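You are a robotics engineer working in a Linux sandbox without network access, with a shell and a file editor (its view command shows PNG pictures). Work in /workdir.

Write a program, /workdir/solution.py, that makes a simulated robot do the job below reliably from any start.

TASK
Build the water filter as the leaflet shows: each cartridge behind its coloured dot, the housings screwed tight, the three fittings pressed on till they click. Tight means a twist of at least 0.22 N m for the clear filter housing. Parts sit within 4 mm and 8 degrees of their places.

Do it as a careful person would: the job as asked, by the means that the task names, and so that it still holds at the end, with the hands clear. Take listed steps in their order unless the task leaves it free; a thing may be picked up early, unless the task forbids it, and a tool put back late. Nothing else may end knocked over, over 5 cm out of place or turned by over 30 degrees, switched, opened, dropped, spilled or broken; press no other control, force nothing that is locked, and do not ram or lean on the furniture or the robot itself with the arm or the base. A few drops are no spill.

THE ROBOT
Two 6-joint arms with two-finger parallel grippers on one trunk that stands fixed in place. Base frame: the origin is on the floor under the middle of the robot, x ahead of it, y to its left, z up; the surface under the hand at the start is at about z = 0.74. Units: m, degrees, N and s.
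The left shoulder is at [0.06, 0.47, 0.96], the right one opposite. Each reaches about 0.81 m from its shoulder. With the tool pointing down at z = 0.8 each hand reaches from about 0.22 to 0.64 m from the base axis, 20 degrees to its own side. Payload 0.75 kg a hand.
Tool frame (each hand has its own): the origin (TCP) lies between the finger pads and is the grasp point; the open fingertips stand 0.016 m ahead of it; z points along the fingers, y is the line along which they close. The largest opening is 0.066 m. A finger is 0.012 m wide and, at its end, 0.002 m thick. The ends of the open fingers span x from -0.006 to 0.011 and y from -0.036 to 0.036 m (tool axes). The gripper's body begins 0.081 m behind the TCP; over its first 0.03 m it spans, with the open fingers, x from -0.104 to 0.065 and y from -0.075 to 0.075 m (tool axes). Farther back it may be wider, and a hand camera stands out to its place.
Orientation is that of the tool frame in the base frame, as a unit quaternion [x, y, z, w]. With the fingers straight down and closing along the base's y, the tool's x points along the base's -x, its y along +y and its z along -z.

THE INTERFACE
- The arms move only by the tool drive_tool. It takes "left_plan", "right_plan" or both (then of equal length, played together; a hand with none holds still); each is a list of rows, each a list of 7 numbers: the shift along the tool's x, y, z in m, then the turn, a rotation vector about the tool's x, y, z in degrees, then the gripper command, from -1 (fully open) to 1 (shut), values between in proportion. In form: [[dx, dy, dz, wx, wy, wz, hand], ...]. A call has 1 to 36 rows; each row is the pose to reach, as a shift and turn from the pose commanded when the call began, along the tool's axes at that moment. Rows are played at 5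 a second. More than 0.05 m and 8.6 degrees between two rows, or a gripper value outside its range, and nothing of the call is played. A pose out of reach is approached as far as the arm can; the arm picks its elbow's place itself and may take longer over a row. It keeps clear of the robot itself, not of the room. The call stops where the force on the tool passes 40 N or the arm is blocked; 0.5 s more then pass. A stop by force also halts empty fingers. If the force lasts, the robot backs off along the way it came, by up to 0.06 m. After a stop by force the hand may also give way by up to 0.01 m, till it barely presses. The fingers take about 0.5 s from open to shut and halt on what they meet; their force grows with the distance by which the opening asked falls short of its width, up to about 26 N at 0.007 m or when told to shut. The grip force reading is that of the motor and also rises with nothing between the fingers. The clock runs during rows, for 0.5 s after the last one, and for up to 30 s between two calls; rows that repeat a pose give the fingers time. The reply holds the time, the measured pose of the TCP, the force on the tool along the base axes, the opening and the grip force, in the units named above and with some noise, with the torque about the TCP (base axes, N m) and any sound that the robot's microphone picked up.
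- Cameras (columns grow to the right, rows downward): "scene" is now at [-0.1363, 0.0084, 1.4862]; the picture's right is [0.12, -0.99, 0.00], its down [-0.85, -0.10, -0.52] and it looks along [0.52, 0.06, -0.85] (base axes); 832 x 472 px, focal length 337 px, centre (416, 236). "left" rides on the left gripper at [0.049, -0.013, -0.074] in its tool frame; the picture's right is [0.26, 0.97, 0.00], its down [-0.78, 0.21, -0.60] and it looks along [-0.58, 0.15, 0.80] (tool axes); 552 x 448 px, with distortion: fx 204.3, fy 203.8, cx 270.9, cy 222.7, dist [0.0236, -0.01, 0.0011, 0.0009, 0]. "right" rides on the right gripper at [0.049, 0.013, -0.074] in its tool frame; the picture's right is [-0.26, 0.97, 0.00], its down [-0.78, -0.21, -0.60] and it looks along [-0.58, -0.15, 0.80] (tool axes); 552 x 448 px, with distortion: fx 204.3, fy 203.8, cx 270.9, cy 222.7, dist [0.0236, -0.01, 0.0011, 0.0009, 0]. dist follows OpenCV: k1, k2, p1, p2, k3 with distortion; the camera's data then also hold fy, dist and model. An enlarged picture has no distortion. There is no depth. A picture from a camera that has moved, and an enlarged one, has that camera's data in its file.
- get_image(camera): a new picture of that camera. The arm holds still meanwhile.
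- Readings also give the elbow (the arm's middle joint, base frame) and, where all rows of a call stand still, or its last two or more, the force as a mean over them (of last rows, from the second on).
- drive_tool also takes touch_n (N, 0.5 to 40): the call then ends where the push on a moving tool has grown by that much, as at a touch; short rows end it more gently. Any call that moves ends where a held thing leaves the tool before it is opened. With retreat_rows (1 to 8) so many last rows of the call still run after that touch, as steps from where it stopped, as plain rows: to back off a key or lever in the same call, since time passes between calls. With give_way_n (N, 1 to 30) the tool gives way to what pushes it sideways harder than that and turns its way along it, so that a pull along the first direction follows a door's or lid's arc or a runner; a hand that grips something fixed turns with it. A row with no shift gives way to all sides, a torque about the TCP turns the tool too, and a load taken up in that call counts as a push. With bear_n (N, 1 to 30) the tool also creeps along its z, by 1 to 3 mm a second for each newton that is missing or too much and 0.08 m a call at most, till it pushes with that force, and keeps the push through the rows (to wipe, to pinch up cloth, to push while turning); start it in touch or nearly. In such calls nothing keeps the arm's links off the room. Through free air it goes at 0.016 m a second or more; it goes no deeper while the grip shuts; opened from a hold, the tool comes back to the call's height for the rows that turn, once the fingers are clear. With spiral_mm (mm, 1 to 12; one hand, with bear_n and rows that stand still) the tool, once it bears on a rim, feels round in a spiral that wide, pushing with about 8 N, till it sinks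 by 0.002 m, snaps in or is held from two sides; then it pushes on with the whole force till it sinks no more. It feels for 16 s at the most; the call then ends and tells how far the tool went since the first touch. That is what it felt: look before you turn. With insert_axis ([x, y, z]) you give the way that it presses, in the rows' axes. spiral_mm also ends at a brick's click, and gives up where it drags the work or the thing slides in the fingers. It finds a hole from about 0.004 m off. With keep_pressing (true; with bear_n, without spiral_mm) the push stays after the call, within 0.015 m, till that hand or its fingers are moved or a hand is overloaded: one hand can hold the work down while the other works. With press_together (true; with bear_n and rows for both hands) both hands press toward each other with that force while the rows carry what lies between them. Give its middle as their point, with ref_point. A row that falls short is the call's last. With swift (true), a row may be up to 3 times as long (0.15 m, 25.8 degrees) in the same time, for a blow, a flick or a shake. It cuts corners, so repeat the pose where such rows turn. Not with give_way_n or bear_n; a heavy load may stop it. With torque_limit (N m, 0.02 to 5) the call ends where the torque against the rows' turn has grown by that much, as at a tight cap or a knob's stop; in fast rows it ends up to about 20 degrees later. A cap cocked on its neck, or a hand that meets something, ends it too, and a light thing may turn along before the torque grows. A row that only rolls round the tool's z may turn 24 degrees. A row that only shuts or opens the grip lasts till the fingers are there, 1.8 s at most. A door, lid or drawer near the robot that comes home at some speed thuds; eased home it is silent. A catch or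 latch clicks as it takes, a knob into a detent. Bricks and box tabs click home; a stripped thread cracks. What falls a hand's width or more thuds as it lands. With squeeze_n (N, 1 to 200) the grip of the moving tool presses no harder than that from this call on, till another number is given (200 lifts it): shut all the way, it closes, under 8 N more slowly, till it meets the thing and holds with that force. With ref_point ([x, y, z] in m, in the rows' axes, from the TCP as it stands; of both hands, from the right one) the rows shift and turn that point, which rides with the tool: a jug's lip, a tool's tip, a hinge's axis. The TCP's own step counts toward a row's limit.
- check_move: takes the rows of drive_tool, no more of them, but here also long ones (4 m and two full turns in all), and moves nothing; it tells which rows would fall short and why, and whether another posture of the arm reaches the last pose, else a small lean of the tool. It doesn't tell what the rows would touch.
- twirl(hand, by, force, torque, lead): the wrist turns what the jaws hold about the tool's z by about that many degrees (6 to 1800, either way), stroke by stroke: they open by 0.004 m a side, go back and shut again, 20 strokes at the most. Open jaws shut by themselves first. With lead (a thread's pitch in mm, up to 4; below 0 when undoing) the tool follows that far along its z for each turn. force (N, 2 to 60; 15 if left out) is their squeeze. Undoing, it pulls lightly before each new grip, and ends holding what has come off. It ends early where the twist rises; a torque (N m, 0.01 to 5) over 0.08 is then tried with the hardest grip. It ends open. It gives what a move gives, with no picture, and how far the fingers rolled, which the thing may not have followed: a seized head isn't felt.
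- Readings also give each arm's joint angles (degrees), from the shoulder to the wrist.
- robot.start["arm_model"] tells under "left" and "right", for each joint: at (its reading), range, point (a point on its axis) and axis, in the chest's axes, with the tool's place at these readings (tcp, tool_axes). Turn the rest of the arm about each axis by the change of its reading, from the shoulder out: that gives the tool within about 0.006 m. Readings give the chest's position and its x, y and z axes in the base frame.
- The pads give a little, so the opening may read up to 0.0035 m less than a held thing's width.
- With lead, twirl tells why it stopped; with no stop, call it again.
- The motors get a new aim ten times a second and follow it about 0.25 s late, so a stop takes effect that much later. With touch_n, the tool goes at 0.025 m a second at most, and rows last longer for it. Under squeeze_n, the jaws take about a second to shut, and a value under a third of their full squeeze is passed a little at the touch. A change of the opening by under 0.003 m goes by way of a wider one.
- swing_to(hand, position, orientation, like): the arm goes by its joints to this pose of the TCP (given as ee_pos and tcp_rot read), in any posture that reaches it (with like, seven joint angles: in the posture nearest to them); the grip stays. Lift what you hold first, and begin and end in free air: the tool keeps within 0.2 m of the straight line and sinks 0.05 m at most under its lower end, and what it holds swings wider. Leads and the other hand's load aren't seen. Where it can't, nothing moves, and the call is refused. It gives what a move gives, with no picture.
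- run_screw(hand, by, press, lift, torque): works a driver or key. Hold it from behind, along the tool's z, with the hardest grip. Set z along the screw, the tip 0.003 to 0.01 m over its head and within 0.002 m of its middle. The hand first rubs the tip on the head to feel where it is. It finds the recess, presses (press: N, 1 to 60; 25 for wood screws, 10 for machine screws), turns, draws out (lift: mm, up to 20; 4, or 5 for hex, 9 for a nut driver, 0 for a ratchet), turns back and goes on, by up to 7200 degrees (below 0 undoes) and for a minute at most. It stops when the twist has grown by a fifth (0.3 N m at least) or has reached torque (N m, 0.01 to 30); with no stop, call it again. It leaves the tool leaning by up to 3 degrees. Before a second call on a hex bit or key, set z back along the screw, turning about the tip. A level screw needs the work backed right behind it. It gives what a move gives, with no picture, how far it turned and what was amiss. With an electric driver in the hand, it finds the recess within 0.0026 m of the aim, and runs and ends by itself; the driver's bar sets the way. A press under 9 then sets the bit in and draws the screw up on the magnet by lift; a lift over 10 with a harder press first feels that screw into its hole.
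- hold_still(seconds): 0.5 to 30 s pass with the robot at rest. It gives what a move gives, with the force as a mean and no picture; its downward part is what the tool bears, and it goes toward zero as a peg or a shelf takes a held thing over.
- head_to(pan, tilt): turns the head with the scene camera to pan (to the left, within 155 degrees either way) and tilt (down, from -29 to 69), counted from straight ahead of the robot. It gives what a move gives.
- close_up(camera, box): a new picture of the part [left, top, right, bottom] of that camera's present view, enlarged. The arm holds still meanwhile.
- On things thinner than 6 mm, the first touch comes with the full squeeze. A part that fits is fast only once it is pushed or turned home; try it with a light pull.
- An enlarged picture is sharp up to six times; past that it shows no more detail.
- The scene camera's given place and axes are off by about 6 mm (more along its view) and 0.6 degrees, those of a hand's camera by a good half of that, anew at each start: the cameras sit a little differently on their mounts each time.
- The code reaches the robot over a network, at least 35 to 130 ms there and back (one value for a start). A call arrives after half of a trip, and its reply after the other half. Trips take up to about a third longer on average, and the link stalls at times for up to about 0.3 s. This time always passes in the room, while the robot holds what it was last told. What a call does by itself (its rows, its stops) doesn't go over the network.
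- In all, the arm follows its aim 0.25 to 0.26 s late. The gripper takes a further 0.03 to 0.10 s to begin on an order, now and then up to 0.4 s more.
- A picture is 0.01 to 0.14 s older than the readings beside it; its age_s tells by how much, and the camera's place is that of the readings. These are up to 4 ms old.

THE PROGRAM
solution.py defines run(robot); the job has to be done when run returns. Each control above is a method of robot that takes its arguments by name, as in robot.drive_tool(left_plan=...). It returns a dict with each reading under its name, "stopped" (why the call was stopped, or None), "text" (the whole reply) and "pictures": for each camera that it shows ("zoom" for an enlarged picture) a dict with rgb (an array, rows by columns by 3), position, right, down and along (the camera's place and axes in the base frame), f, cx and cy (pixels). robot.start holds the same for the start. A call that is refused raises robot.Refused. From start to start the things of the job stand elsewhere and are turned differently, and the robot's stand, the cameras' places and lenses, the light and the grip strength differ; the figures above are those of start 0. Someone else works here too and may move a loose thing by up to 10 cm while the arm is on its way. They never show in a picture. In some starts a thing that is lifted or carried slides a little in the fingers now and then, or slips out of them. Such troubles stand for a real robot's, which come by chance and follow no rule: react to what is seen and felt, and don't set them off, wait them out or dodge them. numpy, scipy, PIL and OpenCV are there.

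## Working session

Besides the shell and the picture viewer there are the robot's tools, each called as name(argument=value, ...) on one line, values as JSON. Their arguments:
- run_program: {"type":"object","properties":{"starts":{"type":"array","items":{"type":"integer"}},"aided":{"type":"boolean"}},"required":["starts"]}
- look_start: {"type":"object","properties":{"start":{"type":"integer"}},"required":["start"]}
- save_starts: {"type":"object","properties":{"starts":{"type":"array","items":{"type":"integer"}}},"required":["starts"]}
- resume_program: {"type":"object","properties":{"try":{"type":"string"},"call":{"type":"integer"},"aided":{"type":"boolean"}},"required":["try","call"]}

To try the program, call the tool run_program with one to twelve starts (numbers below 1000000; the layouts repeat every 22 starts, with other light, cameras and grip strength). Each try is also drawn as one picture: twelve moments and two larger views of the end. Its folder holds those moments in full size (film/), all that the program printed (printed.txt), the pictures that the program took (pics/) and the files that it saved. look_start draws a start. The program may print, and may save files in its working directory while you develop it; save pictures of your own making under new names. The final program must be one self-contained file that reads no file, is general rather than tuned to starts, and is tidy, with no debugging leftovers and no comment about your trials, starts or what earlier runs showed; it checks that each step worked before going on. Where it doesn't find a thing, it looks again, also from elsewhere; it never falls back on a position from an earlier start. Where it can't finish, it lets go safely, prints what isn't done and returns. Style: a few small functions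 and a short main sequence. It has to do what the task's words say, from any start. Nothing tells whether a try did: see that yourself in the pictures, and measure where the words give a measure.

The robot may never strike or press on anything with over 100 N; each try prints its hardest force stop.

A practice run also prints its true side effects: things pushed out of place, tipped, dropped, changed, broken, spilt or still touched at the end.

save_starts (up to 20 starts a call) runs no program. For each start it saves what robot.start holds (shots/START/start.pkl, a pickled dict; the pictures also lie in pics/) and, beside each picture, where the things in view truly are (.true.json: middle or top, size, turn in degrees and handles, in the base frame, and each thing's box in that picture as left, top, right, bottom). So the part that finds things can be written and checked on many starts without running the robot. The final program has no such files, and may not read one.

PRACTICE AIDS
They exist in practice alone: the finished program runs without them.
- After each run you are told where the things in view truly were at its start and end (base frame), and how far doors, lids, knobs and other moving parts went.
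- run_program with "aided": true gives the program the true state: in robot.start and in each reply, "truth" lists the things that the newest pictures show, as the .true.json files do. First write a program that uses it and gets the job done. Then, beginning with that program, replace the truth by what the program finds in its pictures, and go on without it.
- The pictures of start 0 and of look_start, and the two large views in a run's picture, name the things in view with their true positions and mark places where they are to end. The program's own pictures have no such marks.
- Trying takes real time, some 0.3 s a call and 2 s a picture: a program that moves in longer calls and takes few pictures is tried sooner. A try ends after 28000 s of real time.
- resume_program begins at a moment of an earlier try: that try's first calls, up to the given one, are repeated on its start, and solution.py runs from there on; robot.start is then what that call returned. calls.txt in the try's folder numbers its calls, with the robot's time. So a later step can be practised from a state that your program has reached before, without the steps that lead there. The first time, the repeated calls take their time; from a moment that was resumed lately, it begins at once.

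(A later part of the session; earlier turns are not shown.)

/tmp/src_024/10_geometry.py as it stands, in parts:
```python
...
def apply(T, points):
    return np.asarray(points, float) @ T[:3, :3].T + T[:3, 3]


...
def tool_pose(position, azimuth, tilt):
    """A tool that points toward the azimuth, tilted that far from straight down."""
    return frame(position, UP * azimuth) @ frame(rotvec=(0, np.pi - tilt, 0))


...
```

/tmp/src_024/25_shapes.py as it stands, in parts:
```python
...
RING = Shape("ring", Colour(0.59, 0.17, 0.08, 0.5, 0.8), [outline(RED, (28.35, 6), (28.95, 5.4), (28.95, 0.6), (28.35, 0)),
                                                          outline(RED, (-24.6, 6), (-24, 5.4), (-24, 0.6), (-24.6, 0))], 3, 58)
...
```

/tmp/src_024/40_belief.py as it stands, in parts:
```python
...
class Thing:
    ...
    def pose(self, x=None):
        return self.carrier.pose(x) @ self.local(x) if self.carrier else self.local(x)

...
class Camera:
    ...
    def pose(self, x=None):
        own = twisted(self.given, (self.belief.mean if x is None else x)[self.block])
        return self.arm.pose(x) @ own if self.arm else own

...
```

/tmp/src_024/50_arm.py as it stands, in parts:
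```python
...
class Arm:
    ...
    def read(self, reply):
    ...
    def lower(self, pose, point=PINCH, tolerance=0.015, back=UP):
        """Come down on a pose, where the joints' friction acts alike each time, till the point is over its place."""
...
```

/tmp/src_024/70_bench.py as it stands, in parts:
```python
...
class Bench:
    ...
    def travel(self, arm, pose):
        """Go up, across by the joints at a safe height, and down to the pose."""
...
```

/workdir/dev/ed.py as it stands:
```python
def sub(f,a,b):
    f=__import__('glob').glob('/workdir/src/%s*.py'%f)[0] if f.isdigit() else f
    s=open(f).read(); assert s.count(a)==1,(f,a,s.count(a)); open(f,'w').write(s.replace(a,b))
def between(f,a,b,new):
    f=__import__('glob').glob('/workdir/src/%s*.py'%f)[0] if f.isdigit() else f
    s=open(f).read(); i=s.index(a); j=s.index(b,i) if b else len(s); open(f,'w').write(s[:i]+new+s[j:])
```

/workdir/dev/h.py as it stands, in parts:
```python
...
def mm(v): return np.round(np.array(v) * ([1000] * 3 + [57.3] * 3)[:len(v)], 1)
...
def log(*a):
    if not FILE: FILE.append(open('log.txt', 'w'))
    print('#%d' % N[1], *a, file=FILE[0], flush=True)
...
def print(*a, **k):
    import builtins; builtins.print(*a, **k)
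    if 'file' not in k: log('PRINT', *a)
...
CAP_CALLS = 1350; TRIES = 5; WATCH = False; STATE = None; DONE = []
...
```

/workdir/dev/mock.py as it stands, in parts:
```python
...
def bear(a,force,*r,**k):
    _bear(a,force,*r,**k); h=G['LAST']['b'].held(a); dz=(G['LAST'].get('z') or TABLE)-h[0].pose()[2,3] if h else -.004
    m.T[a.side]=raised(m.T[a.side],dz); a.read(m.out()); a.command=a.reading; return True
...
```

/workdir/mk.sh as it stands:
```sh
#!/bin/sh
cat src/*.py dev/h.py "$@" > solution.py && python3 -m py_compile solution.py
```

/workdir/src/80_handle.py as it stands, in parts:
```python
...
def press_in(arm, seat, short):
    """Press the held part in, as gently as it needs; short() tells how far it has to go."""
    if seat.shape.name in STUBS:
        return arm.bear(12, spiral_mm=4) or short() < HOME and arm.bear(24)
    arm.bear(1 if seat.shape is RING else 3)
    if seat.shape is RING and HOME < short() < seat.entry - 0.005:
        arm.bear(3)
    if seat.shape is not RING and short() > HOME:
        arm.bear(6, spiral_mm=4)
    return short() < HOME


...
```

run_program(starts=[0,1,3,4,9,11,12,16], aided=true)

```text
start 0: the program ran to its end; ended at 2308 s after 1351 calls; force stops 0; side effects: wf seal1 is still touched; picture: runs/024_start0/film.png
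truly, at the start (base frame, m): water filter base middle [0.507, 0.076, 0.767], turned -89.0 degrees; orange sealing ring middle [0.347, 0.317, 0.743], turned 85.0 degrees; white cartridge middle [0.546, 0.245, 0.79], turned 0.0 degrees; blue end piece middle [0.315, 0.142, 0.746], turned 149.0 degrees; orange sealing ring middle [0.302, 0.236, 0.743], turned 93.0 degrees; black cartridge middle [0.42, 0.304, 0.79], turned 93.0 degrees; blue end piece middle [0.285, -0.016, 0.746], turned 125.0 degrees; orange sealing ring middle [0.311, 0.068, 0.743], turned 18.0 degrees; green cartridge middle [0.539, 0.34, 0.79], turned 69.0 degrees; blue end piece middle [0.388, 0.069, 0.746], turned 65.0 degrees; clear filter housing middle [0.529, -0.134, 0.802], turned -172.0 degrees; clear filter housing middle [0.504, -0.244, 0.802], turned 126.0 degrees; clear filter housing middle [0.369, -0.066, 0.802], turned 66.0 degrees; grey inlet elbow middle [0.382, 0.153, 0.755], turned 144.0 degrees; red flow knob middle [0.386, -0.186, 0.75], turned -17.0 degrees; swan neck spout middle [0.3, -0.173, 0.81], turned -85.0 degrees
truly, at the end (base frame, m): water filter base middle [0.498, 0.083, 0.767], turned -87.0 degrees; orange sealing ring middle [0.347, 0.317, 0.743], turned 85.0 degrees; white cartridge middle [0.546, 0.245, 0.79], turned 0.0 degrees; blue end piece middle [0.315, 0.142, 0.746], turned 149.0 degrees; orange sealing ring middle [0.515, 0.166, 0.926], turned 137.0 degrees; black cartridge middle [0.42, 0.304, 0.79], turned 93.0 degrees; blue end piece middle [0.285, -0.016, 0.746], turned 125.0 degrees; orange sealing ring middle [0.398, 0.01, 0.743], turned -60.0 degrees; green cartridge middle [0.539, 0.34, 0.79], turned 69.0 degrees; blue end piece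 middle [0.388, 0.069, 0.746], turned 65.0 degrees; clear filter housing middle [0.529, -0.134, 0.802], turned -172.0 degrees; clear filter housing middle [0.504, -0.244, 0.802], turned 126.0 degrees; clear filter housing middle [0.369, -0.066, 0.802], turned 66.0 degrees; grey inlet elbow middle [0.382, 0.153, 0.755], turned 144.0 degrees; red flow knob middle [0.386, -0.186, 0.75], turned -17.0 degrees; swan neck spout middle [0.3, -0.173, 0.81], turned -85.0 degrees
setback: the ring does not go home
setback: the ring does not go home
setback: the ring does not go home
setback: the ring does not go home
setback: the ring does not go home
DEV SKIP the ring is not in place
setback: the ring does not go home
setback: the ring does not go home
setback: the ring does not go home
setback: the ring does not go home

start 1: the program ran to its end; ended at 2365 s after 1351 calls; force stops 1, the hardest at 40 N; side effects: wf seal1 is still touched; picture: runs/024_start1/film.png
truly, at the start (base frame, m): water filter base middle [0.495, -0.04, 0.767], turned -90.0 degrees; orange sealing ring middle [0.3, 0.228, 0.743], turned -122.0 degrees; white cartridge middle [0.512, 0.127, 0.79], turned 95.0 degrees; blue end piece middle [0.382, 0.079, 0.746], turned 171.0 degrees; orange sealing ring middle [0.305, 0.093, 0.743], turned -53.0 degrees; black cartridge middle [0.417, 0.242, 0.79], turned 88.0 degrees; blue end piece middle [0.405, 0.162, 0.746], turned 133.0 degrees; orange sealing ring middle [0.291, 0.001, 0.743], turned 80.0 degrees; green cartridge middle [0.493, 0.208, 0.79], turned 87.0 degrees; blue end piece middle [0.361, -0.162, 0.746], turned 53.0 degrees; clear filter housing middle [0.523, -0.258, 0.802], turned 82.0 degrees; clear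 filter housing middle [0.324, -0.272, 0.802], turned 65.0 degrees; clear filter housing middle [0.427, -0.252, 0.802], turned 127.0 degrees; grey inlet elbow middle [0.37, 0.018, 0.755], turned 147.0 degrees; red flow knob middle [0.334, -0.1, 0.75], turned 0.0 degrees; swan neck spout middle [0.648, -0.321, 0.81], turned 129.0 degrees
truly, at the end (base frame, m): water filter base middle [0.464, -0.053, 0.767], turned -85.0 degrees; orange sealing ring middle [0.3, 0.228, 0.743], turned -122.0 degrees; white cartridge middle [0.512, 0.127, 0.79], turned 95.0 degrees; blue end piece middle [0.382, 0.079, 0.746], turned 171.0 degrees; orange sealing ring middle [0.491, -0.135, 0.923], turned -104.0 degrees; black cartridge middle [0.417, 0.242, 0.79], turned 88.0 degrees; blue end piece middle [0.405, 0.162, 0.746], turned 133.0 degrees; orange sealing ring middle [0.37, -0.056, 0.743], turned -164.0 degrees; green cartridge middle [0.493, 0.208, 0.79], turned 87.0 degrees; blue end piece middle [0.361, -0.162, 0.746], turned 53.0 degrees; clear filter housing middle [0.523, -0.258, 0.802], turned 82.0 degrees; clear filter housing middle [0.324, -0.272, 0.802], turned 65.0 degrees; clear filter housing middle [0.427, -0.252, 0.802], turned 127.0 degrees; grey inlet elbow middle [0.37, 0.018, 0.755], turned 147.0 degrees; red flow knob middle [0.334, -0.1, 0.75], turned 0.0 degrees; swan neck spout middle [0.648, -0.321, 0.81], turned 129.0 degrees
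setback: the ring does not go home
setback: the ring has turned in the fingers
setback: the ring does not go home
setback: the ring does not go home
setback: the ring has turned in the fingers
DEV SKIP the ring is not in place
setback: the ring does not go home
setback: the ring has turned in the fingers
setback: the ring has turned in the fingers
setback: the ring has turned in the fingers
setback: the ring does not go home
DEV SKIP the ring is not in place

start 3: the program ran to its end; ended at 2440 s after 1351 calls; force stops 0; side effects: wf seal2 is still touched; picture: runs/024_start3/film.png
truly, at the start (base frame, m): water filter base middle [0.579, -0.135, 0.767], turned -92.0 degrees; orange sealing ring middle [0.394, 0.125, 0.743], turned -18.0 degrees; white cartridge middle [0.609, 0.059, 0.79], turned 94.0 degrees; blue end piece middle [0.537, 0.034, 0.746], turned 101.0 degrees; orange sealing ring middle [0.446, 0.03, 0.743], turned 17.0 degrees; black cartridge middle [0.5, 0.107, 0.79], turned 95.0 degrees; orange sealing ring middle [0.399, -0.08, 0.743], turned 100.0 degrees; green cartridge middle [0.639, 0.132, 0.79], turned 41.0 degrees; blue end piece middle [0.463, -0.037, 0.746], turned -83.0 degrees; clear filter housing middle [0.585, -0.311, 0.802], turned 87.0 degrees; clear filter housing middle [0.617, -0.435, 0.802], turned 110.0 degrees; clear filter housing middle [0.458, -0.246, 0.802], turned 115.0 degrees; grey inlet elbow middle [0.361, 0.057, 0.755], turned 157.0 degrees; red flow knob middle [0.395, -0.171, 0.75], turned -67.0 degrees; swan neck spout middle [0.43, -0.354, 0.81], turned 8.0 degrees; nylon wheel middle [0.475, -0.52, 0.745], turned 90.0 degrees
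truly, at the end (base frame, m): water filter base middle [0.506, -0.175, 0.767], turned -94.0 degrees; orange sealing ring middle [0.394, 0.125, 0.743], turned -18.0 degrees; white cartridge middle [0.609, 0.059, 0.79], turned 94.0 degrees; blue end piece middle [0.537, 0.034, 0.746], turned 101.0 degrees; orange sealing ring middle [0.446, 0.03, 0.743], turned 17.0 degrees; black cartridge middle [0.5, 0.107, 0.79], turned 95.0 degrees; orange sealing ring middle [0.52, -0.258, 0.797], turned -20.0 degrees; green cartridge middle [0.639, 0.132, 0.79], turned 41.0 degrees; blue end piece middle [0.447, -0.034, 0.746], turned -95.0 degrees; clear filter housing middle [0.581, -0.322, 0.802], turned 95.0 degrees; clear filter housing middle [0.617, -0.435, 0.802], turned 110.0 degrees; clear filter housing middle [0.413, -0.246, 0.802], turned 109.0 degrees; grey inlet elbow middle [0.361, 0.057, 0.755], turned 157.0 degrees; red flow knob middle [0.395, -0.171, 0.75], turned -67.0 degrees; swan neck spout middle [0.43, -0.354, 0.81], turned 8.0 degrees; filter leaflet middle [0.754, -0.139, 0.883], turned -89.0 degrees
setback: the ring does not go home
setback: the ring does not go home
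setback: the ring does not go home
setback: the ring does not go home
setback: the ring does not go home
DEV SKIP the ring is not in place
setback: the ring has turned in the fingers
setback: the ring has turned in the fingers
setback: the ring does not go home
setback: the ring does not go home
setback: the ring does not go home
DEV SKIP the ring is not in place
setback: the ring does not go home

start 4: the program ran to its end; ended at 2403 s after 1351 calls; force stops 0; side effects: none; picture: runs/024_start4/film.png
truly, at the start (base frame, m): water filter base middle [0.507, 0.043, 0.767], turned -89.0 degrees; orange sealing ring middle [0.339, 0.329, 0.743], turned 107.0 degrees; white cartridge middle [0.486, 0.277, 0.79], turned 114.0 degrees; blue end piece middle [0.389, 0.241, 0.746], turned -164.0 degrees; orange sealing ring middle [0.298, 0.227, 0.743], turned 108.0 degrees; black cartridge middle [0.433, 0.347, 0.79], turned 86.0 degrees; blue end piece middle [0.281, -0.039, 0.746], turned -143.0 degrees; orange sealing ring middle [0.325, 0.107, 0.743], turned 71.0 degrees; green cartridge middle [0.518, 0.339, 0.79], turned -122.0 degrees; blue end piece middle [0.355, -0.229, 0.746], turned -141.0 degrees; clear filter housing middle [0.532, -0.132, 0.802], turned 82.0 degrees; clear filter housing middle [0.507, -0.24, 0.802], turned 121.0 degrees; clear filter housing middle [0.368, -0.121, 0.802], turned 72.0 degrees; grey inlet elbow middle [0.351, 0.028, 0.755], turned -131.0 degrees; red flow knob middle [0.397, 0.141, 0.75], turned 81.0 degrees; swan neck spout middle [0.293, -0.144, 0.81], turned -92.0 degrees
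truly, at the end (base frame, m): water filter base middle [0.474, 0.068, 0.767], turned -93.0 degrees; orange sealing ring middle [0.339, 0.329, 0.743], turned 107.0 degrees; white cartridge middle [0.486, 0.277, 0.79], turned 114.0 degrees; blue end piece middle [0.389, 0.241, 0.746], turned -164.0 degrees; orange sealing ring middle [0.312, 0.113, 0.743], turned -83.0 degrees; black cartridge middle [0.433, 0.347, 0.79], turned 86.0 degrees; blue end piece middle [0.281, -0.039, 0.746], turned -143.0 degrees; orange sealing ring middle [0.376, -0.028, 0.743], turned -5.0 degrees; green cartridge middle [0.518, 0.339, 0.79], turned -122.0 degrees; blue end piece middle [0.355, -0.229, 0.746], turned -141.0 degrees; clear filter housing middle [0.532, -0.132, 0.802], turned 82.0 degrees; clear filter housing middle [0.507, -0.24, 0.802], turned 121.0 degrees; clear filter housing middle [0.368, -0.121, 0.802], turned 72.0 degrees; grey inlet elbow middle [0.351, 0.028, 0.755], turned -131.0 degrees; red flow knob middle [0.397, 0.141, 0.75], turned 81.0 degrees; swan neck spout middle [0.293, -0.144, 0.81], turned -92.0 degrees
setback: the ring has turned in the fingers
setback: the ring is not where it was
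setback: the ring does not go home
setback: the ring does not go home
setback: the ring does not go home
DEV SKIP the ring is not in place
setback: the ring does not go home
setback: the ring does not go home
setback: the ring does not go home
setback: the ring does not go home
setback: the ring does not go home
DEV SKIP the ring is not in place
setback: the ring does not go home

start 9: the program ran to its end; ended at 2287 s after 1351 calls; force stops 0; side effects: none; picture: runs/024_start9/film.png
truly, at the start (base frame, m): water filter base middle [0.55, -0.043, 0.767], turned -89.0 degrees; orange sealing ring middle [0.361, 0.233, 0.743], turned 97.0 degrees; white cartridge middle [0.532, 0.149, 0.79], turned -63.0 degrees; blue end piece middle [0.528, 0.229, 0.746], turned 135.0 degrees; orange sealing ring middle [0.377, 0.13, 0.743], turned 101.0 degrees; black cartridge middle [0.445, 0.224, 0.79], turned 124.0 degrees; blue end piece middle [0.437, 0.052, 0.746], turned 122.0 degrees; orange sealing ring middle [0.35, 0.019, 0.743], turned -3.0 degrees; green cartridge middle [0.589, 0.247, 0.79], turned 175.0 degrees; blue end piece middle [0.416, -0.04, 0.746], turned 172.0 degrees; clear filter housing middle [0.571, -0.229, 0.802], turned 99.0 degrees; clear filter housing middle [0.562, -0.328, 0.802], turned 110.0 degrees; clear filter housing middle [0.465, -0.236, 0.802], turned 89.0 degrees; grey inlet elbow middle [0.407, -0.305, 0.755], turned 84.0 degrees; red flow knob middle [0.464, -0.346, 0.75], turned 86.0 degrees; swan neck spout middle [0.357, -0.14, 0.81], turned -55.0 degrees
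truly, at the end (base frame, m): water filter base middle [0.479, -0.049, 0.767], turned -81.0 degrees; orange sealing ring middle [0.361, 0.233, 0.743], turned 97.0 degrees; white cartridge middle [0.532, 0.149, 0.79], turned -63.0 degrees; blue end piece middle [0.528, 0.229, 0.746], turned 135.0 degrees; orange sealing ring middle [0.397, 0.117, 0.743], turned -78.0 degrees; black cartridge middle [0.445, 0.224, 0.79], turned 124.0 degrees; blue end piece middle [0.389, 0.051, 0.746], turned 136.0 degrees; orange sealing ring middle [0.46, 0.157, 0.743], turned -176.0 degrees; green cartridge middle [0.589, 0.247, 0.79], turned 175.0 degrees; blue end piece middle [0.403, -0.04, 0.746], turned 179.0 degrees; clear filter housing middle [0.571, -0.229, 0.802], turned 99.0 degrees; clear filter housing middle [0.562, -0.328, 0.802], turned 110.0 degrees; clear filter housing middle [0.465, -0.236, 0.802], turned 89.0 degrees; grey inlet elbow middle [0.407, -0.305, 0.755], turned 84.0 degrees; red flow knob middle [0.464, -0.346, 0.75], turned 86.0 degrees; swan neck spout middle [0.357, -0.14, 0.81], turned -55.0 degrees
setback: the ring does not go home
setback: the filter base is not where it was
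setback: the ring does not go home
setback: the ring does not go home
setback: the ring does not go home
DEV SKIP the ring is not in place
setback: the ring does not go home
setback: the hand met something on its way down
setback: the ring has turned in the fingers
setback: the ring has turned in the fingers
setback: the ring has turned in the fingers
setback: the ring does not go home
DEV SKIP the ring is not in place
setback: the ring does not go home
setback: the ring does not go home

start 11: the program ran to its end; ended at 2272 s after 1351 calls; force stops 0; side effects: wf seal2 is still touched; picture: runs/024_start11/film.png
truly, at the start (base frame, m): water filter base middle [0.489, -0.089, 0.767], turned -89.0 degrees; orange sealing ring middle [0.323, 0.177, 0.743], turned -71.0 degrees; white cartridge middle [0.514, 0.089, 0.79], turned 94.0 degrees; blue end piece middle [0.418, 0.1, 0.746], turned 67.0 degrees; orange sealing ring middle [0.26, 0.018, 0.743], turned 95.0 degrees; black cartridge middle [0.398, 0.161, 0.79], turned -177.0 degrees; blue end piece middle [0.332, 0.087, 0.746], turned 179.0 degrees; orange sealing ring middle [0.358, 0.016, 0.743], turned 128.0 degrees; green cartridge middle [0.466, 0.18, 0.79], turned 57.0 degrees; blue end piece middle [0.281, -0.232, 0.746], turned -21.0 degrees; clear filter housing middle [0.521, -0.28, 0.802], turned 89.0 degrees; clear filter housing middle [0.345, -0.361, 0.802], turned 60.0 degrees; clear filter housing middle [0.351, -0.235, 0.802], turned 67.0 degrees; grey inlet elbow middle [0.278, -0.061, 0.755], turned 55.0 degrees; red flow knob middle [0.307, -0.157, 0.75], turned 157.0 degrees; swan neck spout middle [0.44, -0.364, 0.81], turned 104.0 degrees
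truly, at the end (base frame, m): water filter base middle [0.465, -0.103, 0.767], turned -80.0 degrees; orange sealing ring middle [0.323, 0.177, 0.743], turned -71.0 degrees; white cartridge middle [0.514, 0.089, 0.79], turned 94.0 degrees; blue end piece middle [0.418, 0.1, 0.746], turned 67.0 degrees; orange sealing ring middle [0.26, 0.018, 0.743], turned 95.0 degrees; black cartridge middle [0.398, 0.161, 0.79], turned -177.0 degrees; blue end piece middle [0.332, 0.087, 0.746], turned 179.0 degrees; orange sealing ring middle [0.474, -0.016, 0.793], turned 121.0 degrees; green cartridge middle [0.466, 0.18, 0.79], turned 57.0 degrees; blue end piece middle [0.281, -0.232, 0.746], turned -21.0 degrees; clear filter housing middle [0.521, -0.28, 0.802], turned 89.0 degrees; clear filter housing middle [0.345, -0.361, 0.802], turned 60.0 degrees; clear filter housing middle [0.351, -0.235, 0.802], turned 67.0 degrees; grey inlet elbow middle [0.278, -0.061, 0.755], turned 55.0 degrees; red flow knob middle [0.307, -0.157, 0.75], turned 157.0 degrees; swan neck spout middle [0.44, -0.364, 0.81], turned 104.0 degrees
setback: the ring does not go home
setback: the ring does not go home
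setback: the ring does not go home
setback: the ring does not go home
setback: the ring does not go home
DEV SKIP the ring is not in place
setback: the ring does not go home
setback: the ring does not go home
setback: the ring does not go home
setback: the ring does not go home

start 12: the program ran to its end; ended at 2301 s after 1351 calls; force stops 0; side effects: none; picture: runs/024_start12/film.png
truly, at the start (base frame, m): water filter base middle [0.495, 0.01, 0.767], turned -90.0 degrees; orange sealing ring middle [0.297, 0.273, 0.743], turned 4.0 degrees; white cartridge middle [0.524, 0.175, 0.79], turned 98.0 degrees; blue end piece middle [0.311, 0.084, 0.746], turned 106.0 degrees; orange sealing ring middle [0.346, 0.186, 0.743], turned 79.0 degrees; black cartridge middle [0.393, 0.274, 0.79], turned 104.0 degrees; blue end piece middle [0.431, 0.172, 0.746], turned 101.0 degrees; orange sealing ring middle [0.266, -0.145, 0.743], turned 131.0 degrees; green cartridge middle [0.595, 0.265, 0.79], turned 118.0 degrees; blue end piece middle [0.378, -0.061, 0.746], turned 144.0 degrees; clear filter housing middle [0.525, -0.171, 0.802], turned 20.0 degrees; clear filter housing middle [0.563, -0.285, 0.802], turned 56.0 degrees; clear filter housing middle [0.379, -0.146, 0.802], turned 91.0 degrees; grey inlet elbow middle [0.318, -0.049, 0.755], turned 4.0 degrees; red flow knob middle [0.425, -0.217, 0.75], turned 151.0 degrees; swan neck spout middle [0.3, -0.263, 0.81], turned -141.0 degrees
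truly, at the end (base frame, m): water filter base middle [0.457, 0.04, 0.767], turned -84.0 degrees; orange sealing ring middle [0.297, 0.273, 0.743], turned 4.0 degrees; white cartridge middle [0.523, 0.181, 0.79], turned 93.0 degrees; blue end piece middle [0.311, 0.084, 0.746], turned 106.0 degrees; orange sealing ring middle [0.347, 0.03, 0.743], turned 61.0 degrees; black cartridge middle [0.393, 0.274, 0.79], turned 104.0 degrees; blue end piece middle [0.428, 0.179, 0.746], turned 96.0 degrees; orange sealing ring middle [0.266, -0.145, 0.743], turned 131.0 degrees; green cartridge middle [0.595, 0.265, 0.79], turned 118.0 degrees; blue end piece middle [0.378, -0.061, 0.746], turned 144.0 degrees; clear filter housing middle [0.525, -0.171, 0.802], turned 20.0 degrees; clear filter housing middle [0.563, -0.285, 0.802], turned 56.0 degrees; clear filter housing middle [0.379, -0.146, 0.802], turned 91.0 degrees; grey inlet elbow middle [0.318, -0.049, 0.755], turned 4.0 degrees; red flow knob middle [0.425, -0.217, 0.75], turned 151.0 degrees; swan neck spout middle [0.3, -0.263, 0.81], turned -141.0 degrees
setback: the ring has turned in the fingers
setback: the ring has turned in the fingers
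setback: the ring does not go home
setback: the ring has turned in the fingers
setback: the ring does not go home
DEV SKIP the ring is not in place
setback: the ring does not go home
setback: the ring does not go home
setback: the ring does not go home
setback: the ring does not go home
setback: the ring does not go home
DEV SKIP the ring is not in place
setback: the ring does not go home

start 16: the program ran to its end; ended at 2256 s after 1351 calls; force stops 0; side effects: none; picture: runs/024_start16/film.png
truly, at the start (base frame, m): water filter base middle [0.52, 0.011, 0.767], turned -89.0 degrees; orange sealing ring middle [0.419, 0.265, 0.743], turned -95.0 degrees; white cartridge middle [0.465, 0.188, 0.79], turned 119.0 degrees; blue end piece middle [0.529, 0.178, 0.746], turned -177.0 degrees; orange sealing ring middle [0.367, 0.163, 0.743], turned 98.0 degrees; black cartridge middle [0.501, 0.258, 0.79], turned 31.0 degrees; blue end piece middle [0.588, 0.198, 0.746], turned 96.0 degrees; orange sealing ring middle [0.38, 0.002, 0.743], turned -99.0 degrees; green cartridge middle [0.651, 0.267, 0.79], turned 87.0 degrees; blue end piece middle [0.364, 0.071, 0.746], turned 88.0 degrees; clear filter housing middle [0.573, -0.202, 0.802], turned 92.0 degrees; clear filter housing middle [0.522, -0.29, 0.802], turned 86.0 degrees; clear filter housing middle [0.441, -0.167, 0.802], turned 83.0 degrees; grey inlet elbow middle [0.405, -0.243, 0.755], turned -45.0 degrees; red flow knob middle [0.324, -0.247, 0.75], turned 104.0 degrees; swan neck spout middle [0.341, -0.126, 0.81], turned -37.0 degrees
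truly, at the end (base frame, m): water filter base middle [0.475, 0.055, 0.767], turned -79.0 degrees; orange sealing ring middle [0.49, 0.151, 0.781], turned -102.0 degrees; white cartridge middle [0.462, 0.197, 0.79], turned 112.0 degrees; blue end piece middle [0.524, 0.196, 0.746], turned 172.0 degrees; orange sealing ring middle [0.481, 0.14, 0.771], turned -141.0 degrees; black cartridge middle [0.501, 0.258, 0.79], turned 31.0 degrees; blue end piece middle [0.588, 0.198, 0.746], turned 96.0 degrees; orange sealing ring middle [0.496, 0.059, 0.771], turned -71.0 degrees; green cartridge middle [0.651, 0.267, 0.79], turned 87.0 degrees; blue end piece middle [0.364, 0.071, 0.746], turned 88.0 degrees; clear filter housing middle [0.573, -0.202, 0.802], turned 92.0 degrees; clear filter housing middle [0.522, -0.29, 0.802], turned 86.0 degrees; clear filter housing middle [0.441, -0.167, 0.802], turned 83.0 degrees; grey inlet elbow middle [0.405, -0.243, 0.755], turned -45.0 degrees; red flow knob middle [0.324, -0.247, 0.75], turned 104.0 degrees; swan neck spout middle [0.341, -0.126, 0.81], turned -37.0 degrees
setback: the ring has turned in the fingers
setback: the hand met something on its way down
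setback: the ring has slipped
setback: the ring does not go home
setback: the ring does not go home
setback: the ring does not go home
DEV SKIP the ring is not in place
setback: the ring does not go home
setback: the ring has slipped
setback: the ring does not go home
setback: the hand met something on its way down
setback: no ring is to be seen
DEV SKIP the ring is not in place
setback: no ring is to be seen
setback: no ring is to be seen
setback: no ring is to be seen
setback: no ring is to be seen
setback: no ring is to be seen
```

```bash
cd /workdir; grep -h END runs/024_*/log.txt; for s in 0 11 16; do grep -E "bear|sunk" runs/024_start$s/log.txt | cut -c1-130 | head -20; echo; done
```

```text
#1351 END real 4154 s began 94972 cpu 538
#1351 END real 4157 s began 94971 cpu 618
#1351 END real 3908 s began 95010 cpu 535
#1351 END real 4086 s began 94971 cpu 521
#1351 END real 3905 s began 95010 cpu 562
#1351 END real 4308 s began 95008 cpu 587
#1351 END real 4175 s began 95008 cpu 547
#1351 END real 4217 s began 94968 cpu 545
#100   bear 1 foot in base [22.4  0.3 44.9] tool yaw -40 slid [-0.  -0.1  0.1  0.1 -0.2  0.1]
#101   sunk [23.  -0.3 41. ] [-1.3 -0.3  0.3] 0.056
#112   bear 1 foot in base [22.5 -0.5 46.3] tool yaw -40 slid [-0.  -0.1  0.1  0.  -0.1  0.1]
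#113   sunk [22.4 -0.5 41.8] [ 0.5 -0.1  1. ] 0.056
#123   bear 1 foot in base [22.  -1.  46.7] tool yaw -40 slid [ 0.  -0.1  0.1  0.  -0.1  0.1]
#124   sunk [23.  -1.8 44.4] [ 1.2 -1.   1.6] 0.056
#135   bear 1 foot in base [22.9  0.7 45.7] tool yaw -40 slid [ 0.1 -0.   0.1  0.1 -0.2  0.1]
#136   sunk [23.7  0.2 41.7] [-0.1 -0.7  0.4] 0.056
#147   bear 1 foot in base [21.5 -0.1 45.5] tool yaw -40 slid [ 0.1 -0.   0.1  0.  -0.2  0.1]
#148   sunk [22.  -0.5 41.9] [ 0.1 -0.5  0.9] 0.056
#166   bear 1 foot in base [24.4  0.1 47.1] tool yaw -40 slid [ 0.1  0.   0.   0.  -0.2  0.1]
#167   sunk [24.3 -0.2 42.4] [0.4 0.1 1.3] 0.056
#179   bear 1 foot in base [22.1  1.4 46.2] tool yaw -40 slid [ 0.1  0.   0.1  0.1 -0.1  0.1]
#180   sunk [22.7  1.2 41.6] [-0.4  0.3  1. ] 0.056
#198   bear 1 foot in base [23.1 -0.4 47.8] tool yaw -40 slid [ 0.2  0.  -0.   0.  -0.2  0.1]
#199   sunk [22.8  0.  41.1] [-1.1  0.3  0.5] 0.056
#205   bear 2 foot in base [-109.9  153.     5.1] tool yaw 90 slid [-0.2 -0.2  0.  -0.1  0.   0.1]
#206   sunk [-110.1  152.7    2.1] [-2.9  2.2  6.3] 0.056
#253   bear 1 foot in base [21.9 -0.2 48.1] tool yaw -40 slid [-0.1 -0.1  0.1  0.2 -0.2  0. ]
#254   sunk [22.1 -0.1 42.3] [-0.3  0.1  1.3] 0.0563

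#85   bear 1 foot in base [21.9  0.  44.6] tool yaw 38 slid [ 0.1  0.1  0.   0.2 -0.2  0. ]
#86   sunk [22.4 -0.  40.2] [-0.9 -0.3  0.2] 0.057
#101   bear 1 foot in base [21.6  0.2 46.7] tool yaw 39 slid [ 0.1  0.1 -0.  -0.4  0.1  0.1]
#102   sunk [22.1  0.5 41.6] [0.3 1.2 1.9] 0.057
#114   bear 1 foot in base [21.9 -1.5 46.6] tool yaw 38 slid [ 0.1  0.1 -0.  -0.4  0.1  0.1]
#115   sunk [22.7 -0.5 42.4] [-0.2  0.3  0.7] 0.057
#127   bear 1 foot in base [22.8  0.8 47.4] tool yaw 38 slid [ 0.1  0.1 -0.  -0.4  0.1  0.1]
#128   sunk [22.8  0.9 42.1] [1.  0.4 0.8] 0.057
#142   bear 1 foot in base [21.9 -0.3 46.3] tool yaw 38 slid [ 0.1  0.1 -0.1 -0.3  0.1  0.1]
#143   sunk [22.1 -0.1 42.8] [0.3 1.2 1.3] 0.057
#158   bear 1 foot in base [23.3 -0.7 47.2] tool yaw 38 slid [ 0.1  0.1 -0.1 -0.4  0.1  0.1]
#159   sunk [22.6 -0.8 41.5] [-0.9  0.   1.1] 0.057
#169   bear 1 foot in base [21.8  0.7 47.7] tool yaw 38 slid [ 0.2  0.2 -0.1 -0.3  0.   0.1]
#170   sunk [21.4  0.6 42. ] [-0.7 -0.9  1.1] 0.057
#177   bear 1 foot in base [21.6 -0.8 46.9] tool yaw 38 slid [ 0.2  0.2 -0.1 -0.3  0.   0.1]
#178   sunk [21.5 -1.  42. ] [-2.3 -2.   1.6] 0.057
#184   bear 2 foot in base [-119.6   57.7    6.1] tool yaw 49 slid [ 0.2  0.2 -0.1 -0.3  0.   0.1]
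#185   sunk [-119.2   58.     2.1] [-4.1 -5.   7.8] 0.057
#218   bear 1 foot in base [22.5 -0.5 46.5] tool yaw 39 slid [ 0.1  0.   0.   0.2 -0.1 -0. ]
#219   sunk [22.9  0.1 42.5] [0.  0.4 1.7] 0.057

#84   bear 1 foot in base [22.1 -0.3 47.1] tool yaw -52 slid [-0.  -0.   0.   0.2 -0.1  0. ]
#85   sunk [22.9 -0.8 41.6] [ 1.  -0.3  1.3] 0.0566
#96   bear 1 foot in base [22.1 -0.4 47.9] tool yaw -52 slid [-0.  -0.   0.1  0.1  0.2  0.1]
#97   sunk [22.7 -1.1 42.9] [0.5 0.1 0.8] 0.0566
#108   bear 1 foot in base [22.1 -1.2 46. ] tool yaw -52 slid [ 0.1  0.1 -0.   0.2  0.1  0.1]
#109   sunk [22.5 -1.5 40. ] [-0.5 -0.7  1. ] 0.0566
#118   bear 1 foot in base [22.2  0.4 47.2] tool yaw -51 slid [ 0.1  0.1 -0.  -0.2  0.6  0.2]
#119   sunk [21.9  0.7 39. ] [-2.4  0.9  1. ] 0.0566
#136   bear 1 foot in base [21.6 -0.1 47.6] tool yaw -52 slid [ 0.1  0.  -0.  -3.3  2.4  0.2]
#137   sunk [21.8 -0.6 41. ] [-0.3  0.8  0.6] 0.0566
#147   bear 1 foot in base [23.1 -0.5 48.2] tool yaw -52 slid [ 0.1  0.  -0.  -3.6  2.6  0.2]
#148   sunk [23.4 -0.7 41.9] [-1.2  1.4  2.9] 0.0566
#162   bear 1 foot in base [22.2  1.1 45.1] tool yaw -52 slid [-0.  -0.1 -0.1 -7.1  5.1  0.3]
#163   sunk [22.1  1.1 38.6] [-2.3  0.9  0.8] 0.0565
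#203   bear 1 foot in base [22.4 -0.4 47. ] tool yaw -43 slid [ 0.1 -0.2  0.1 -0.1 -0.1 -0. ]
#204   sunk [23.  -1.  43.4] [-1.1  0.5  1.4] 0.0569
#222   bear 1 foot in base [21.8  0.2 46.9] tool yaw -43 slid [-0.2  0.4 -0.2 -0.6 -0.2  0. ]
#223   sunk [21.2  0.6 40.7] [-0.4  0.7  1.4] 0.0558
#230   bear 1 foot in base [22.  -1.3 48.1] tool yaw -43 slid [-0.2  0.3 -0.2 -0.8 -0.3  0. ]
#231   sunk [21.9 -1.2 41.6] [ 0.3 -1.1  1.8] 0.0558
```

```bash
cd /workdir; cat > /tmp/v3.py <<'E'
import re,glob,numpy as np
np.set_printoptions(precision=2,suppress=True,linewidth=170)
num=lambda s:[float(x) for x in re.findall(r'-?\d+\.?\d*(?:e-?\d+)?',s)]
for run in sorted(glob.glob('runs/024*')):
    L=open(run+'/log.txt').read().split('\n'); R=[];T=[]
    for k,l in enumerate(L):
        if 'foot in base' in l:
            j=next(i for i in range(k+1,len(L)) if 'sunk' in L[i] or 'END' in L[i]); 
            if 'END' in L[j]: continue
            a=num(l); b=num(L[j]); (R if a[1]==1 else T).append([a[1],a[4],b[3],b[6],np.hypot(a[2]-22,(a[3]+41.5)%83-41.5)])
    R=np.array(R);T=np.array(T); ok=R[:,2]>36
    print(run,len(R),'slope',np.polyfit(R[ok,1],R[ok,2],1)[0].round(2),'end %.1f+-%.1f'%(R[ok,2].mean(),R[ok,2].std()),'travel %.1f+-%.1f'%((R[ok,1]-R[ok,2]).mean(),(R[ok,1]-R[ok,2]).std()),'Fz',np.percentile(R[:,3],[10,50,90]),'deep',R[~ok,2],'| table',T[T[:,0]==2][:,2:4].mean(0), T[T[:,0]==3][:,1:4].ravel())
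E
python3 /tmp/v3.py; grep -n "bear_n" runs/024_start0/calls.txt | head -3 | cut -c1-300; sed -n 99,103p runs/024_start0/calls.txt | cut -c1-200
```

```text
runs/024_start0 77 slope 0.05 end 42.4+-0.9 travel 4.1+-1.1 Fz [0.2  1.1  1.64] deep [] | table [0.81 4.14] []
runs/024_start1 65 slope 0.17 end 41.9+-1.2 travel 4.5+-1.5 Fz [0.5 1.1 2.3] deep [] | table [2.3  5.31] []
runs/024_start11 78 slope 0.41 end 41.9+-1.0 travel 4.5+-1.0 Fz [0.37 1.15 2.03] deep [] | table [1.62 6.27] []
runs/024_start12 72 slope 0.27 end 42.4+-1.1 travel 4.2+-1.2 Fz [0.8  1.5  4.19] deep [] | table [2.04 5.59] []
runs/024_start16 60 slope 0.18 end 41.8+-1.3 travel 4.5+-1.5 Fz [0.39 1.15 3.35] deep [] | table [2.76 5.72] []
runs/024_start3 84 slope 0.17 end 41.9+-0.9 travel 4.7+-1.1 Fz [0.33 1.25 2.34] deep [] | table [1.49 6.67] []
runs/024_start4 77 slope 0.32 end 42.7+-1.2 travel 3.8+-1.3 Fz [0.6  1.2  4.02] deep [] | table [1.77 5.41] []
runs/024_start9 72 slope 0.19 end 41.8+-1.0 travel 4.6+-1.2 Fz [0.6  1.45 4.08] deep [] | table [2.75 4.15] []
99 163.8 s drive_tool
100 165.2 s drive_tool
101 167.0 s drive_tool
102 169.2 s drive_tool
103 170.2 s swing_to
```

```bash
cd /workdir; cat > /tmp/e.py <<'E'
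exec(open('dev/ed.py').read())
sub('80','arm.bear(1 if seat.shape is RING else 3)','arm.bear(2 if seat.shape is RING else 3, 16)')
sub('80','''seat.entry - 0.005:
        arm.bear(3)''','''seat.entry - 0.005:
        arm.bear(3, 12)''')
E
python3 /tmp/e.py; cat > /tmp/x.py <<'E'
STOP=3; CAP_CALLS=215
_build=build
def build(b):
    a=b.arms[0]; T=tool_pose(apply(b.origin,(-0.1,0.15,0.25)),radians(-30),radians(20)); b.travel(a,T)
    for f,n in ((1,6),(1,20),(2,6),(2,16),(3,6)):
        a.lower(T); z=a.pose(); t=a.reply['clock']; a.bear(f,n); log('FREE',f,n,mm((a.pose()-z)[:3,3]),'%.1f s'%(a.reply['clock']-t),a.force)
    _build(b)
E
./mk.sh /tmp/x.py
```

```text
(no output)
```

run_program(starts=[0,3,9,11,16], aided=true)

```text
start 0: the program ran to its end; ended at 338 s after 216 calls; force stops 0; side effects: wf seal0 is still touched; wf seal0 does not stay where it was left; picture: runs/025_start0/film.png
truly, at the start (base frame, m): water filter base middle [0.507, 0.076, 0.767], turned -89.0 degrees; orange sealing ring middle [0.347, 0.317, 0.743], turned 85.0 degrees; white cartridge middle [0.546, 0.245, 0.79], turned 0.0 degrees; blue end piece middle [0.315, 0.142, 0.746], turned 149.0 degrees; orange sealing ring middle [0.302, 0.236, 0.743], turned 93.0 degrees; black cartridge middle [0.42, 0.304, 0.79], turned 93.0 degrees; blue end piece middle [0.285, -0.016, 0.746], turned 125.0 degrees; orange sealing ring middle [0.311, 0.068, 0.743], turned 18.0 degrees; green cartridge middle [0.539, 0.34, 0.79], turned 69.0 degrees; blue end piece middle [0.388, 0.069, 0.746], turned 65.0 degrees; clear filter housing middle [0.529, -0.134, 0.802], turned -172.0 degrees; clear filter housing middle [0.504, -0.244, 0.802], turned 126.0 degrees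; clear filter housing middle [0.369, -0.066, 0.802], turned 66.0 degrees; grey inlet elbow middle [0.382, 0.153, 0.755], turned 144.0 degrees; red flow knob middle [0.386, -0.186, 0.75], turned -17.0 degrees; swan neck spout middle [0.3, -0.173, 0.81], turned -85.0 degrees
truly, at the end (base frame, m): water filter base middle [0.502, 0.078, 0.767], turned -91.0 degrees; orange sealing ring middle [0.522, -0.005, 0.796], turned -73.0 degrees; white cartridge middle [0.546, 0.245, 0.79], turned 0.0 degrees; blue end piece middle [0.315, 0.142, 0.746], turned 149.0 degrees; orange sealing ring middle [0.526, 0.161, 0.771], turned -27.0 degrees; black cartridge middle [0.42, 0.304, 0.79], turned 93.0 degrees; blue end piece middle [0.285, -0.016, 0.746], turned 125.0 degrees; orange sealing ring middle [0.524, 0.077, 0.771], turned -53.0 degrees; green cartridge middle [0.539, 0.34, 0.79], turned 69.0 degrees; blue end piece middle [0.388, 0.069, 0.746], turned 65.0 degrees; clear filter housing middle [0.529, -0.134, 0.802], turned -172.0 degrees; clear filter housing middle [0.504, -0.244, 0.802], turned 126.0 degrees; clear filter housing middle [0.369, -0.066, 0.802], turned 66.0 degrees; grey inlet elbow middle [0.382, 0.153, 0.755], turned 144.0 degrees; red flow knob middle [0.386, -0.186, 0.75], turned -17.0 degrees; swan neck spout middle [0.3, -0.173, 0.81], turned -85.0 degrees
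setback: the ring has turned in the fingers

start 3: the program ran to its end; ended at 370 s after 216 calls; force stops 0; side effects: wf seal1 is still touched; picture: runs/025_start3/film.png
truly, at the start (base frame, m): water filter base middle [0.579, -0.135, 0.767], turned -92.0 degrees; orange sealing ring middle [0.394, 0.125, 0.743], turned -18.0 degrees; white cartridge middle [0.609, 0.059, 0.79], turned 94.0 degrees; blue end piece middle [0.537, 0.034, 0.746], turned 101.0 degrees; orange sealing ring middle [0.446, 0.03, 0.743], turned 17.0 degrees; black cartridge middle [0.5, 0.107, 0.79], turned 95.0 degrees; orange sealing ring middle [0.399, -0.08, 0.743], turned 100.0 degrees; green cartridge middle [0.639, 0.132, 0.79], turned 41.0 degrees; blue end piece middle [0.463, -0.037, 0.746], turned -83.0 degrees; clear filter housing middle [0.585, -0.311, 0.802], turned 87.0 degrees; clear filter housing middle [0.617, -0.435, 0.802], turned 110.0 degrees; clear filter housing middle [0.458, -0.246, 0.802], turned 115.0 degrees; grey inlet elbow middle [0.361, 0.057, 0.755], turned 157.0 degrees; red flow knob middle [0.395, -0.171, 0.75], turned -67.0 degrees; swan neck spout middle [0.43, -0.354, 0.81], turned 8.0 degrees; nylon wheel middle [0.475, -0.52, 0.745], turned 90.0 degrees
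truly, at the end (base frame, m): water filter base middle [0.566, -0.142, 0.767], turned -95.0 degrees; orange sealing ring middle [0.394, 0.125, 0.743], turned -18.0 degrees; white cartridge middle [0.609, 0.059, 0.79], turned 94.0 degrees; blue end piece middle [0.537, 0.034, 0.746], turned 101.0 degrees; orange sealing ring middle [0.591, -0.143, 0.785], turned -7.0 degrees; black cartridge middle [0.5, 0.107, 0.79], turned 95.0 degrees; blue end piece middle [0.564, 0.135, 0.746], turned 4.0 degrees; orange sealing ring middle [0.587, -0.144, 0.771], turned 154.0 degrees; green cartridge middle [0.639, 0.132, 0.79], turned 41.0 degrees; blue end piece middle [0.463, -0.037, 0.746], turned -83.0 degrees; clear filter housing middle [0.585, -0.311, 0.802], turned 87.0 degrees; clear filter housing middle [0.617, -0.435, 0.802], turned 110.0 degrees; clear filter housing middle [0.458, -0.246, 0.802], turned 115.0 degrees; grey inlet elbow middle [0.361, 0.057, 0.755], turned 157.0 degrees; red flow knob middle [0.395, -0.171, 0.75], turned -67.0 degrees; swan neck spout middle [0.43, -0.354, 0.81], turned 8.0 degrees
setback: the ring has slipped

start 9: the program ran to its end; ended at 345 s after 216 calls; force stops 0; side effects: wf seal1 is still touched; picture: runs/025_start9/film.png
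truly, at the start (base frame, m): water filter base middle [0.55, -0.043, 0.767], turned -89.0 degrees; orange sealing ring middle [0.361, 0.233, 0.743], turned 97.0 degrees; white cartridge middle [0.532, 0.149, 0.79], turned -63.0 degrees; blue end piece middle [0.528, 0.229, 0.746], turned 135.0 degrees; orange sealing ring middle [0.377, 0.13, 0.743], turned 101.0 degrees; black cartridge middle [0.445, 0.224, 0.79], turned 124.0 degrees; blue end piece middle [0.437, 0.052, 0.746], turned 122.0 degrees; orange sealing ring middle [0.35, 0.019, 0.743], turned -3.0 degrees; green cartridge middle [0.589, 0.247, 0.79], turned 175.0 degrees; blue end piece middle [0.416, -0.04, 0.746], turned 172.0 degrees; clear filter housing middle [0.571, -0.229, 0.802], turned 99.0 degrees; clear filter housing middle [0.562, -0.328, 0.802], turned 110.0 degrees; clear filter housing middle [0.465, -0.236, 0.802], turned 89.0 degrees; grey inlet elbow middle [0.407, -0.305, 0.755], turned 84.0 degrees; red flow knob middle [0.464, -0.346, 0.75], turned 86.0 degrees; swan neck spout middle [0.357, -0.14, 0.81], turned -55.0 degrees
truly, at the end (base frame, m): water filter base middle [0.542, -0.037, 0.767], turned -85.0 degrees; orange sealing ring middle [0.362, 0.232, 0.743], turned 96.0 degrees; white cartridge middle [0.532, 0.149, 0.79], turned -63.0 degrees; blue end piece middle [0.528, 0.229, 0.746], turned 135.0 degrees; orange sealing ring middle [0.362, 0.23, 0.749], turned 131.0 degrees; black cartridge middle [0.445, 0.224, 0.79], turned 124.0 degrees; blue end piece middle [0.437, 0.052, 0.746], turned 122.0 degrees; orange sealing ring middle [0.564, -0.035, 0.771], turned -71.0 degrees; green cartridge middle [0.589, 0.247, 0.79], turned 175.0 degrees; blue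 end piece middle [0.416, -0.04, 0.746], turned 172.0 degrees; clear filter housing middle [0.571, -0.229, 0.802], turned 99.0 degrees; clear filter housing middle [0.562, -0.328, 0.802], turned 110.0 degrees; clear filter housing middle [0.465, -0.236, 0.802], turned 89.0 degrees; grey inlet elbow middle [0.407, -0.305, 0.755], turned 84.0 degrees; red flow knob middle [0.464, -0.346, 0.75], turned 86.0 degrees; swan neck spout middle [0.357, -0.14, 0.81], turned -55.0 degrees
setback: the ring has turned in the fingers
setback: the ring has turned in the fingers
setback: the hand met something on its way down

start 11: the program ran to its end; ended at 336 s after 216 calls; force stops 0; side effects: none; picture: runs/025_start11/film.png
truly, at the start (base frame, m): water filter base middle [0.489, -0.089, 0.767], turned -89.0 degrees; orange sealing ring middle [0.323, 0.177, 0.743], turned -71.0 degrees; white cartridge middle [0.514, 0.089, 0.79], turned 94.0 degrees; blue end piece middle [0.418, 0.1, 0.746], turned 67.0 degrees; orange sealing ring middle [0.26, 0.018, 0.743], turned 95.0 degrees; black cartridge middle [0.398, 0.161, 0.79], turned -177.0 degrees; blue end piece middle [0.332, 0.087, 0.746], turned 179.0 degrees; orange sealing ring middle [0.358, 0.016, 0.743], turned 128.0 degrees; green cartridge middle [0.466, 0.18, 0.79], turned 57.0 degrees; blue end piece middle [0.281, -0.232, 0.746], turned -21.0 degrees; clear filter housing middle [0.521, -0.28, 0.802], turned 89.0 degrees; clear filter housing middle [0.345, -0.361, 0.802], turned 60.0 degrees; clear filter housing middle [0.351, -0.235, 0.802], turned 67.0 degrees; grey inlet elbow middle [0.278, -0.061, 0.755], turned 55.0 degrees; red flow knob middle [0.307, -0.157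, 0.75], turned 157.0 degrees; swan neck spout middle [0.44, -0.364, 0.81], turned 104.0 degrees
truly, at the end (base frame, m): water filter base middle [0.479, -0.093, 0.767], turned -85.0 degrees; orange sealing ring middle [0.323, 0.177, 0.743], turned -71.0 degrees; white cartridge middle [0.514, 0.089, 0.79], turned 94.0 degrees; blue end piece middle [0.418, 0.1, 0.746], turned 67.0 degrees; orange sealing ring middle [0.494, -0.008, 0.771], turned -2.0 degrees; black cartridge middle [0.398, 0.161, 0.79], turned -177.0 degrees; blue end piece middle [0.332, 0.087, 0.746], turned 179.0 degrees; orange sealing ring middle [0.502, -0.091, 0.771], turned 121.0 degrees; green cartridge middle [0.466, 0.18, 0.79], turned 57.0 degrees; blue end piece middle [0.281, -0.232, 0.746], turned -21.0 degrees; clear filter housing middle [0.521, -0.28, 0.802], turned 89.0 degrees; clear filter housing middle [0.345, -0.361, 0.802], turned 60.0 degrees; clear filter housing middle [0.351, -0.235, 0.802], turned 67.0 degrees; grey inlet elbow middle [0.278, -0.061, 0.755], turned 55.0 degrees; red flow knob middle [0.307, -0.157, 0.75], turned 157.0 degrees; swan neck spout middle [0.44, -0.364, 0.81], turned 104.0 degrees

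start 16: the program ran to its end; ended at 284 s after 187 calls; force stops 0; side effects: none; picture: runs/025_start16/film.png
truly, at the start (base frame, m): water filter base middle [0.52, 0.011, 0.767], turned -89.0 degrees; orange sealing ring middle [0.419, 0.265, 0.743], turned -95.0 degrees; white cartridge middle [0.465, 0.188, 0.79], turned 119.0 degrees; blue end piece middle [0.529, 0.178, 0.746], turned -177.0 degrees; orange sealing ring middle [0.367, 0.163, 0.743], turned 98.0 degrees; black cartridge middle [0.501, 0.258, 0.79], turned 31.0 degrees; blue end piece middle [0.588, 0.198, 0.746], turned 96.0 degrees; orange sealing ring middle [0.38, 0.002, 0.743], turned -99.0 degrees; green cartridge middle [0.651, 0.267, 0.79], turned 87.0 degrees; blue end piece middle [0.364, 0.071, 0.746], turned 88.0 degrees; clear filter housing middle [0.573, -0.202, 0.802], turned 92.0 degrees; clear filter housing middle [0.522, -0.29, 0.802], turned 86.0 degrees; clear filter housing middle [0.441, -0.167, 0.802], turned 83.0 degrees; grey inlet elbow middle [0.405, -0.243, 0.755], turned -45.0 degrees; red flow knob middle [0.324, -0.247, 0.75], turned 104.0 degrees; swan neck spout middle [0.341, -0.126, 0.81], turned -37.0 degrees
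truly, at the end (base frame, m): water filter base middle [0.52, 0.011, 0.767], turned -89.0 degrees; orange sealing ring middle [0.544, -0.072, 0.771], turned -105.0 degrees; white cartridge middle [0.465, 0.188, 0.79], turned 119.0 degrees; blue end piece middle [0.529, 0.178, 0.746], turned -177.0 degrees; orange sealing ring middle [0.542, 0.011, 0.771], turned 9.0 degrees; black cartridge middle [0.501, 0.258, 0.79], turned 31.0 degrees; blue end piece middle [0.588, 0.198, 0.746], turned 96.0 degrees; orange sealing ring middle [0.542, 0.094, 0.771], turned -79.0 degrees; green cartridge middle [0.651, 0.267, 0.79], turned 87.0 degrees; blue end piece middle [0.364, 0.071, 0.746], turned 88.0 degrees; clear filter housing middle [0.573, -0.202, 0.802], turned 92.0 degrees; clear filter housing middle [0.522, -0.29, 0.802], turned 86.0 degrees; clear filter housing middle [0.441, -0.167, 0.802], turned 83.0 degrees; grey inlet elbow middle [0.405, -0.243, 0.755], turned -45.0 degrees; red flow knob middle [0.324, -0.247, 0.75], turned 104.0 degrees; swan neck spout middle [0.341, -0.126, 0.81], turned -37.0 degrees
Not done: dev stop
```

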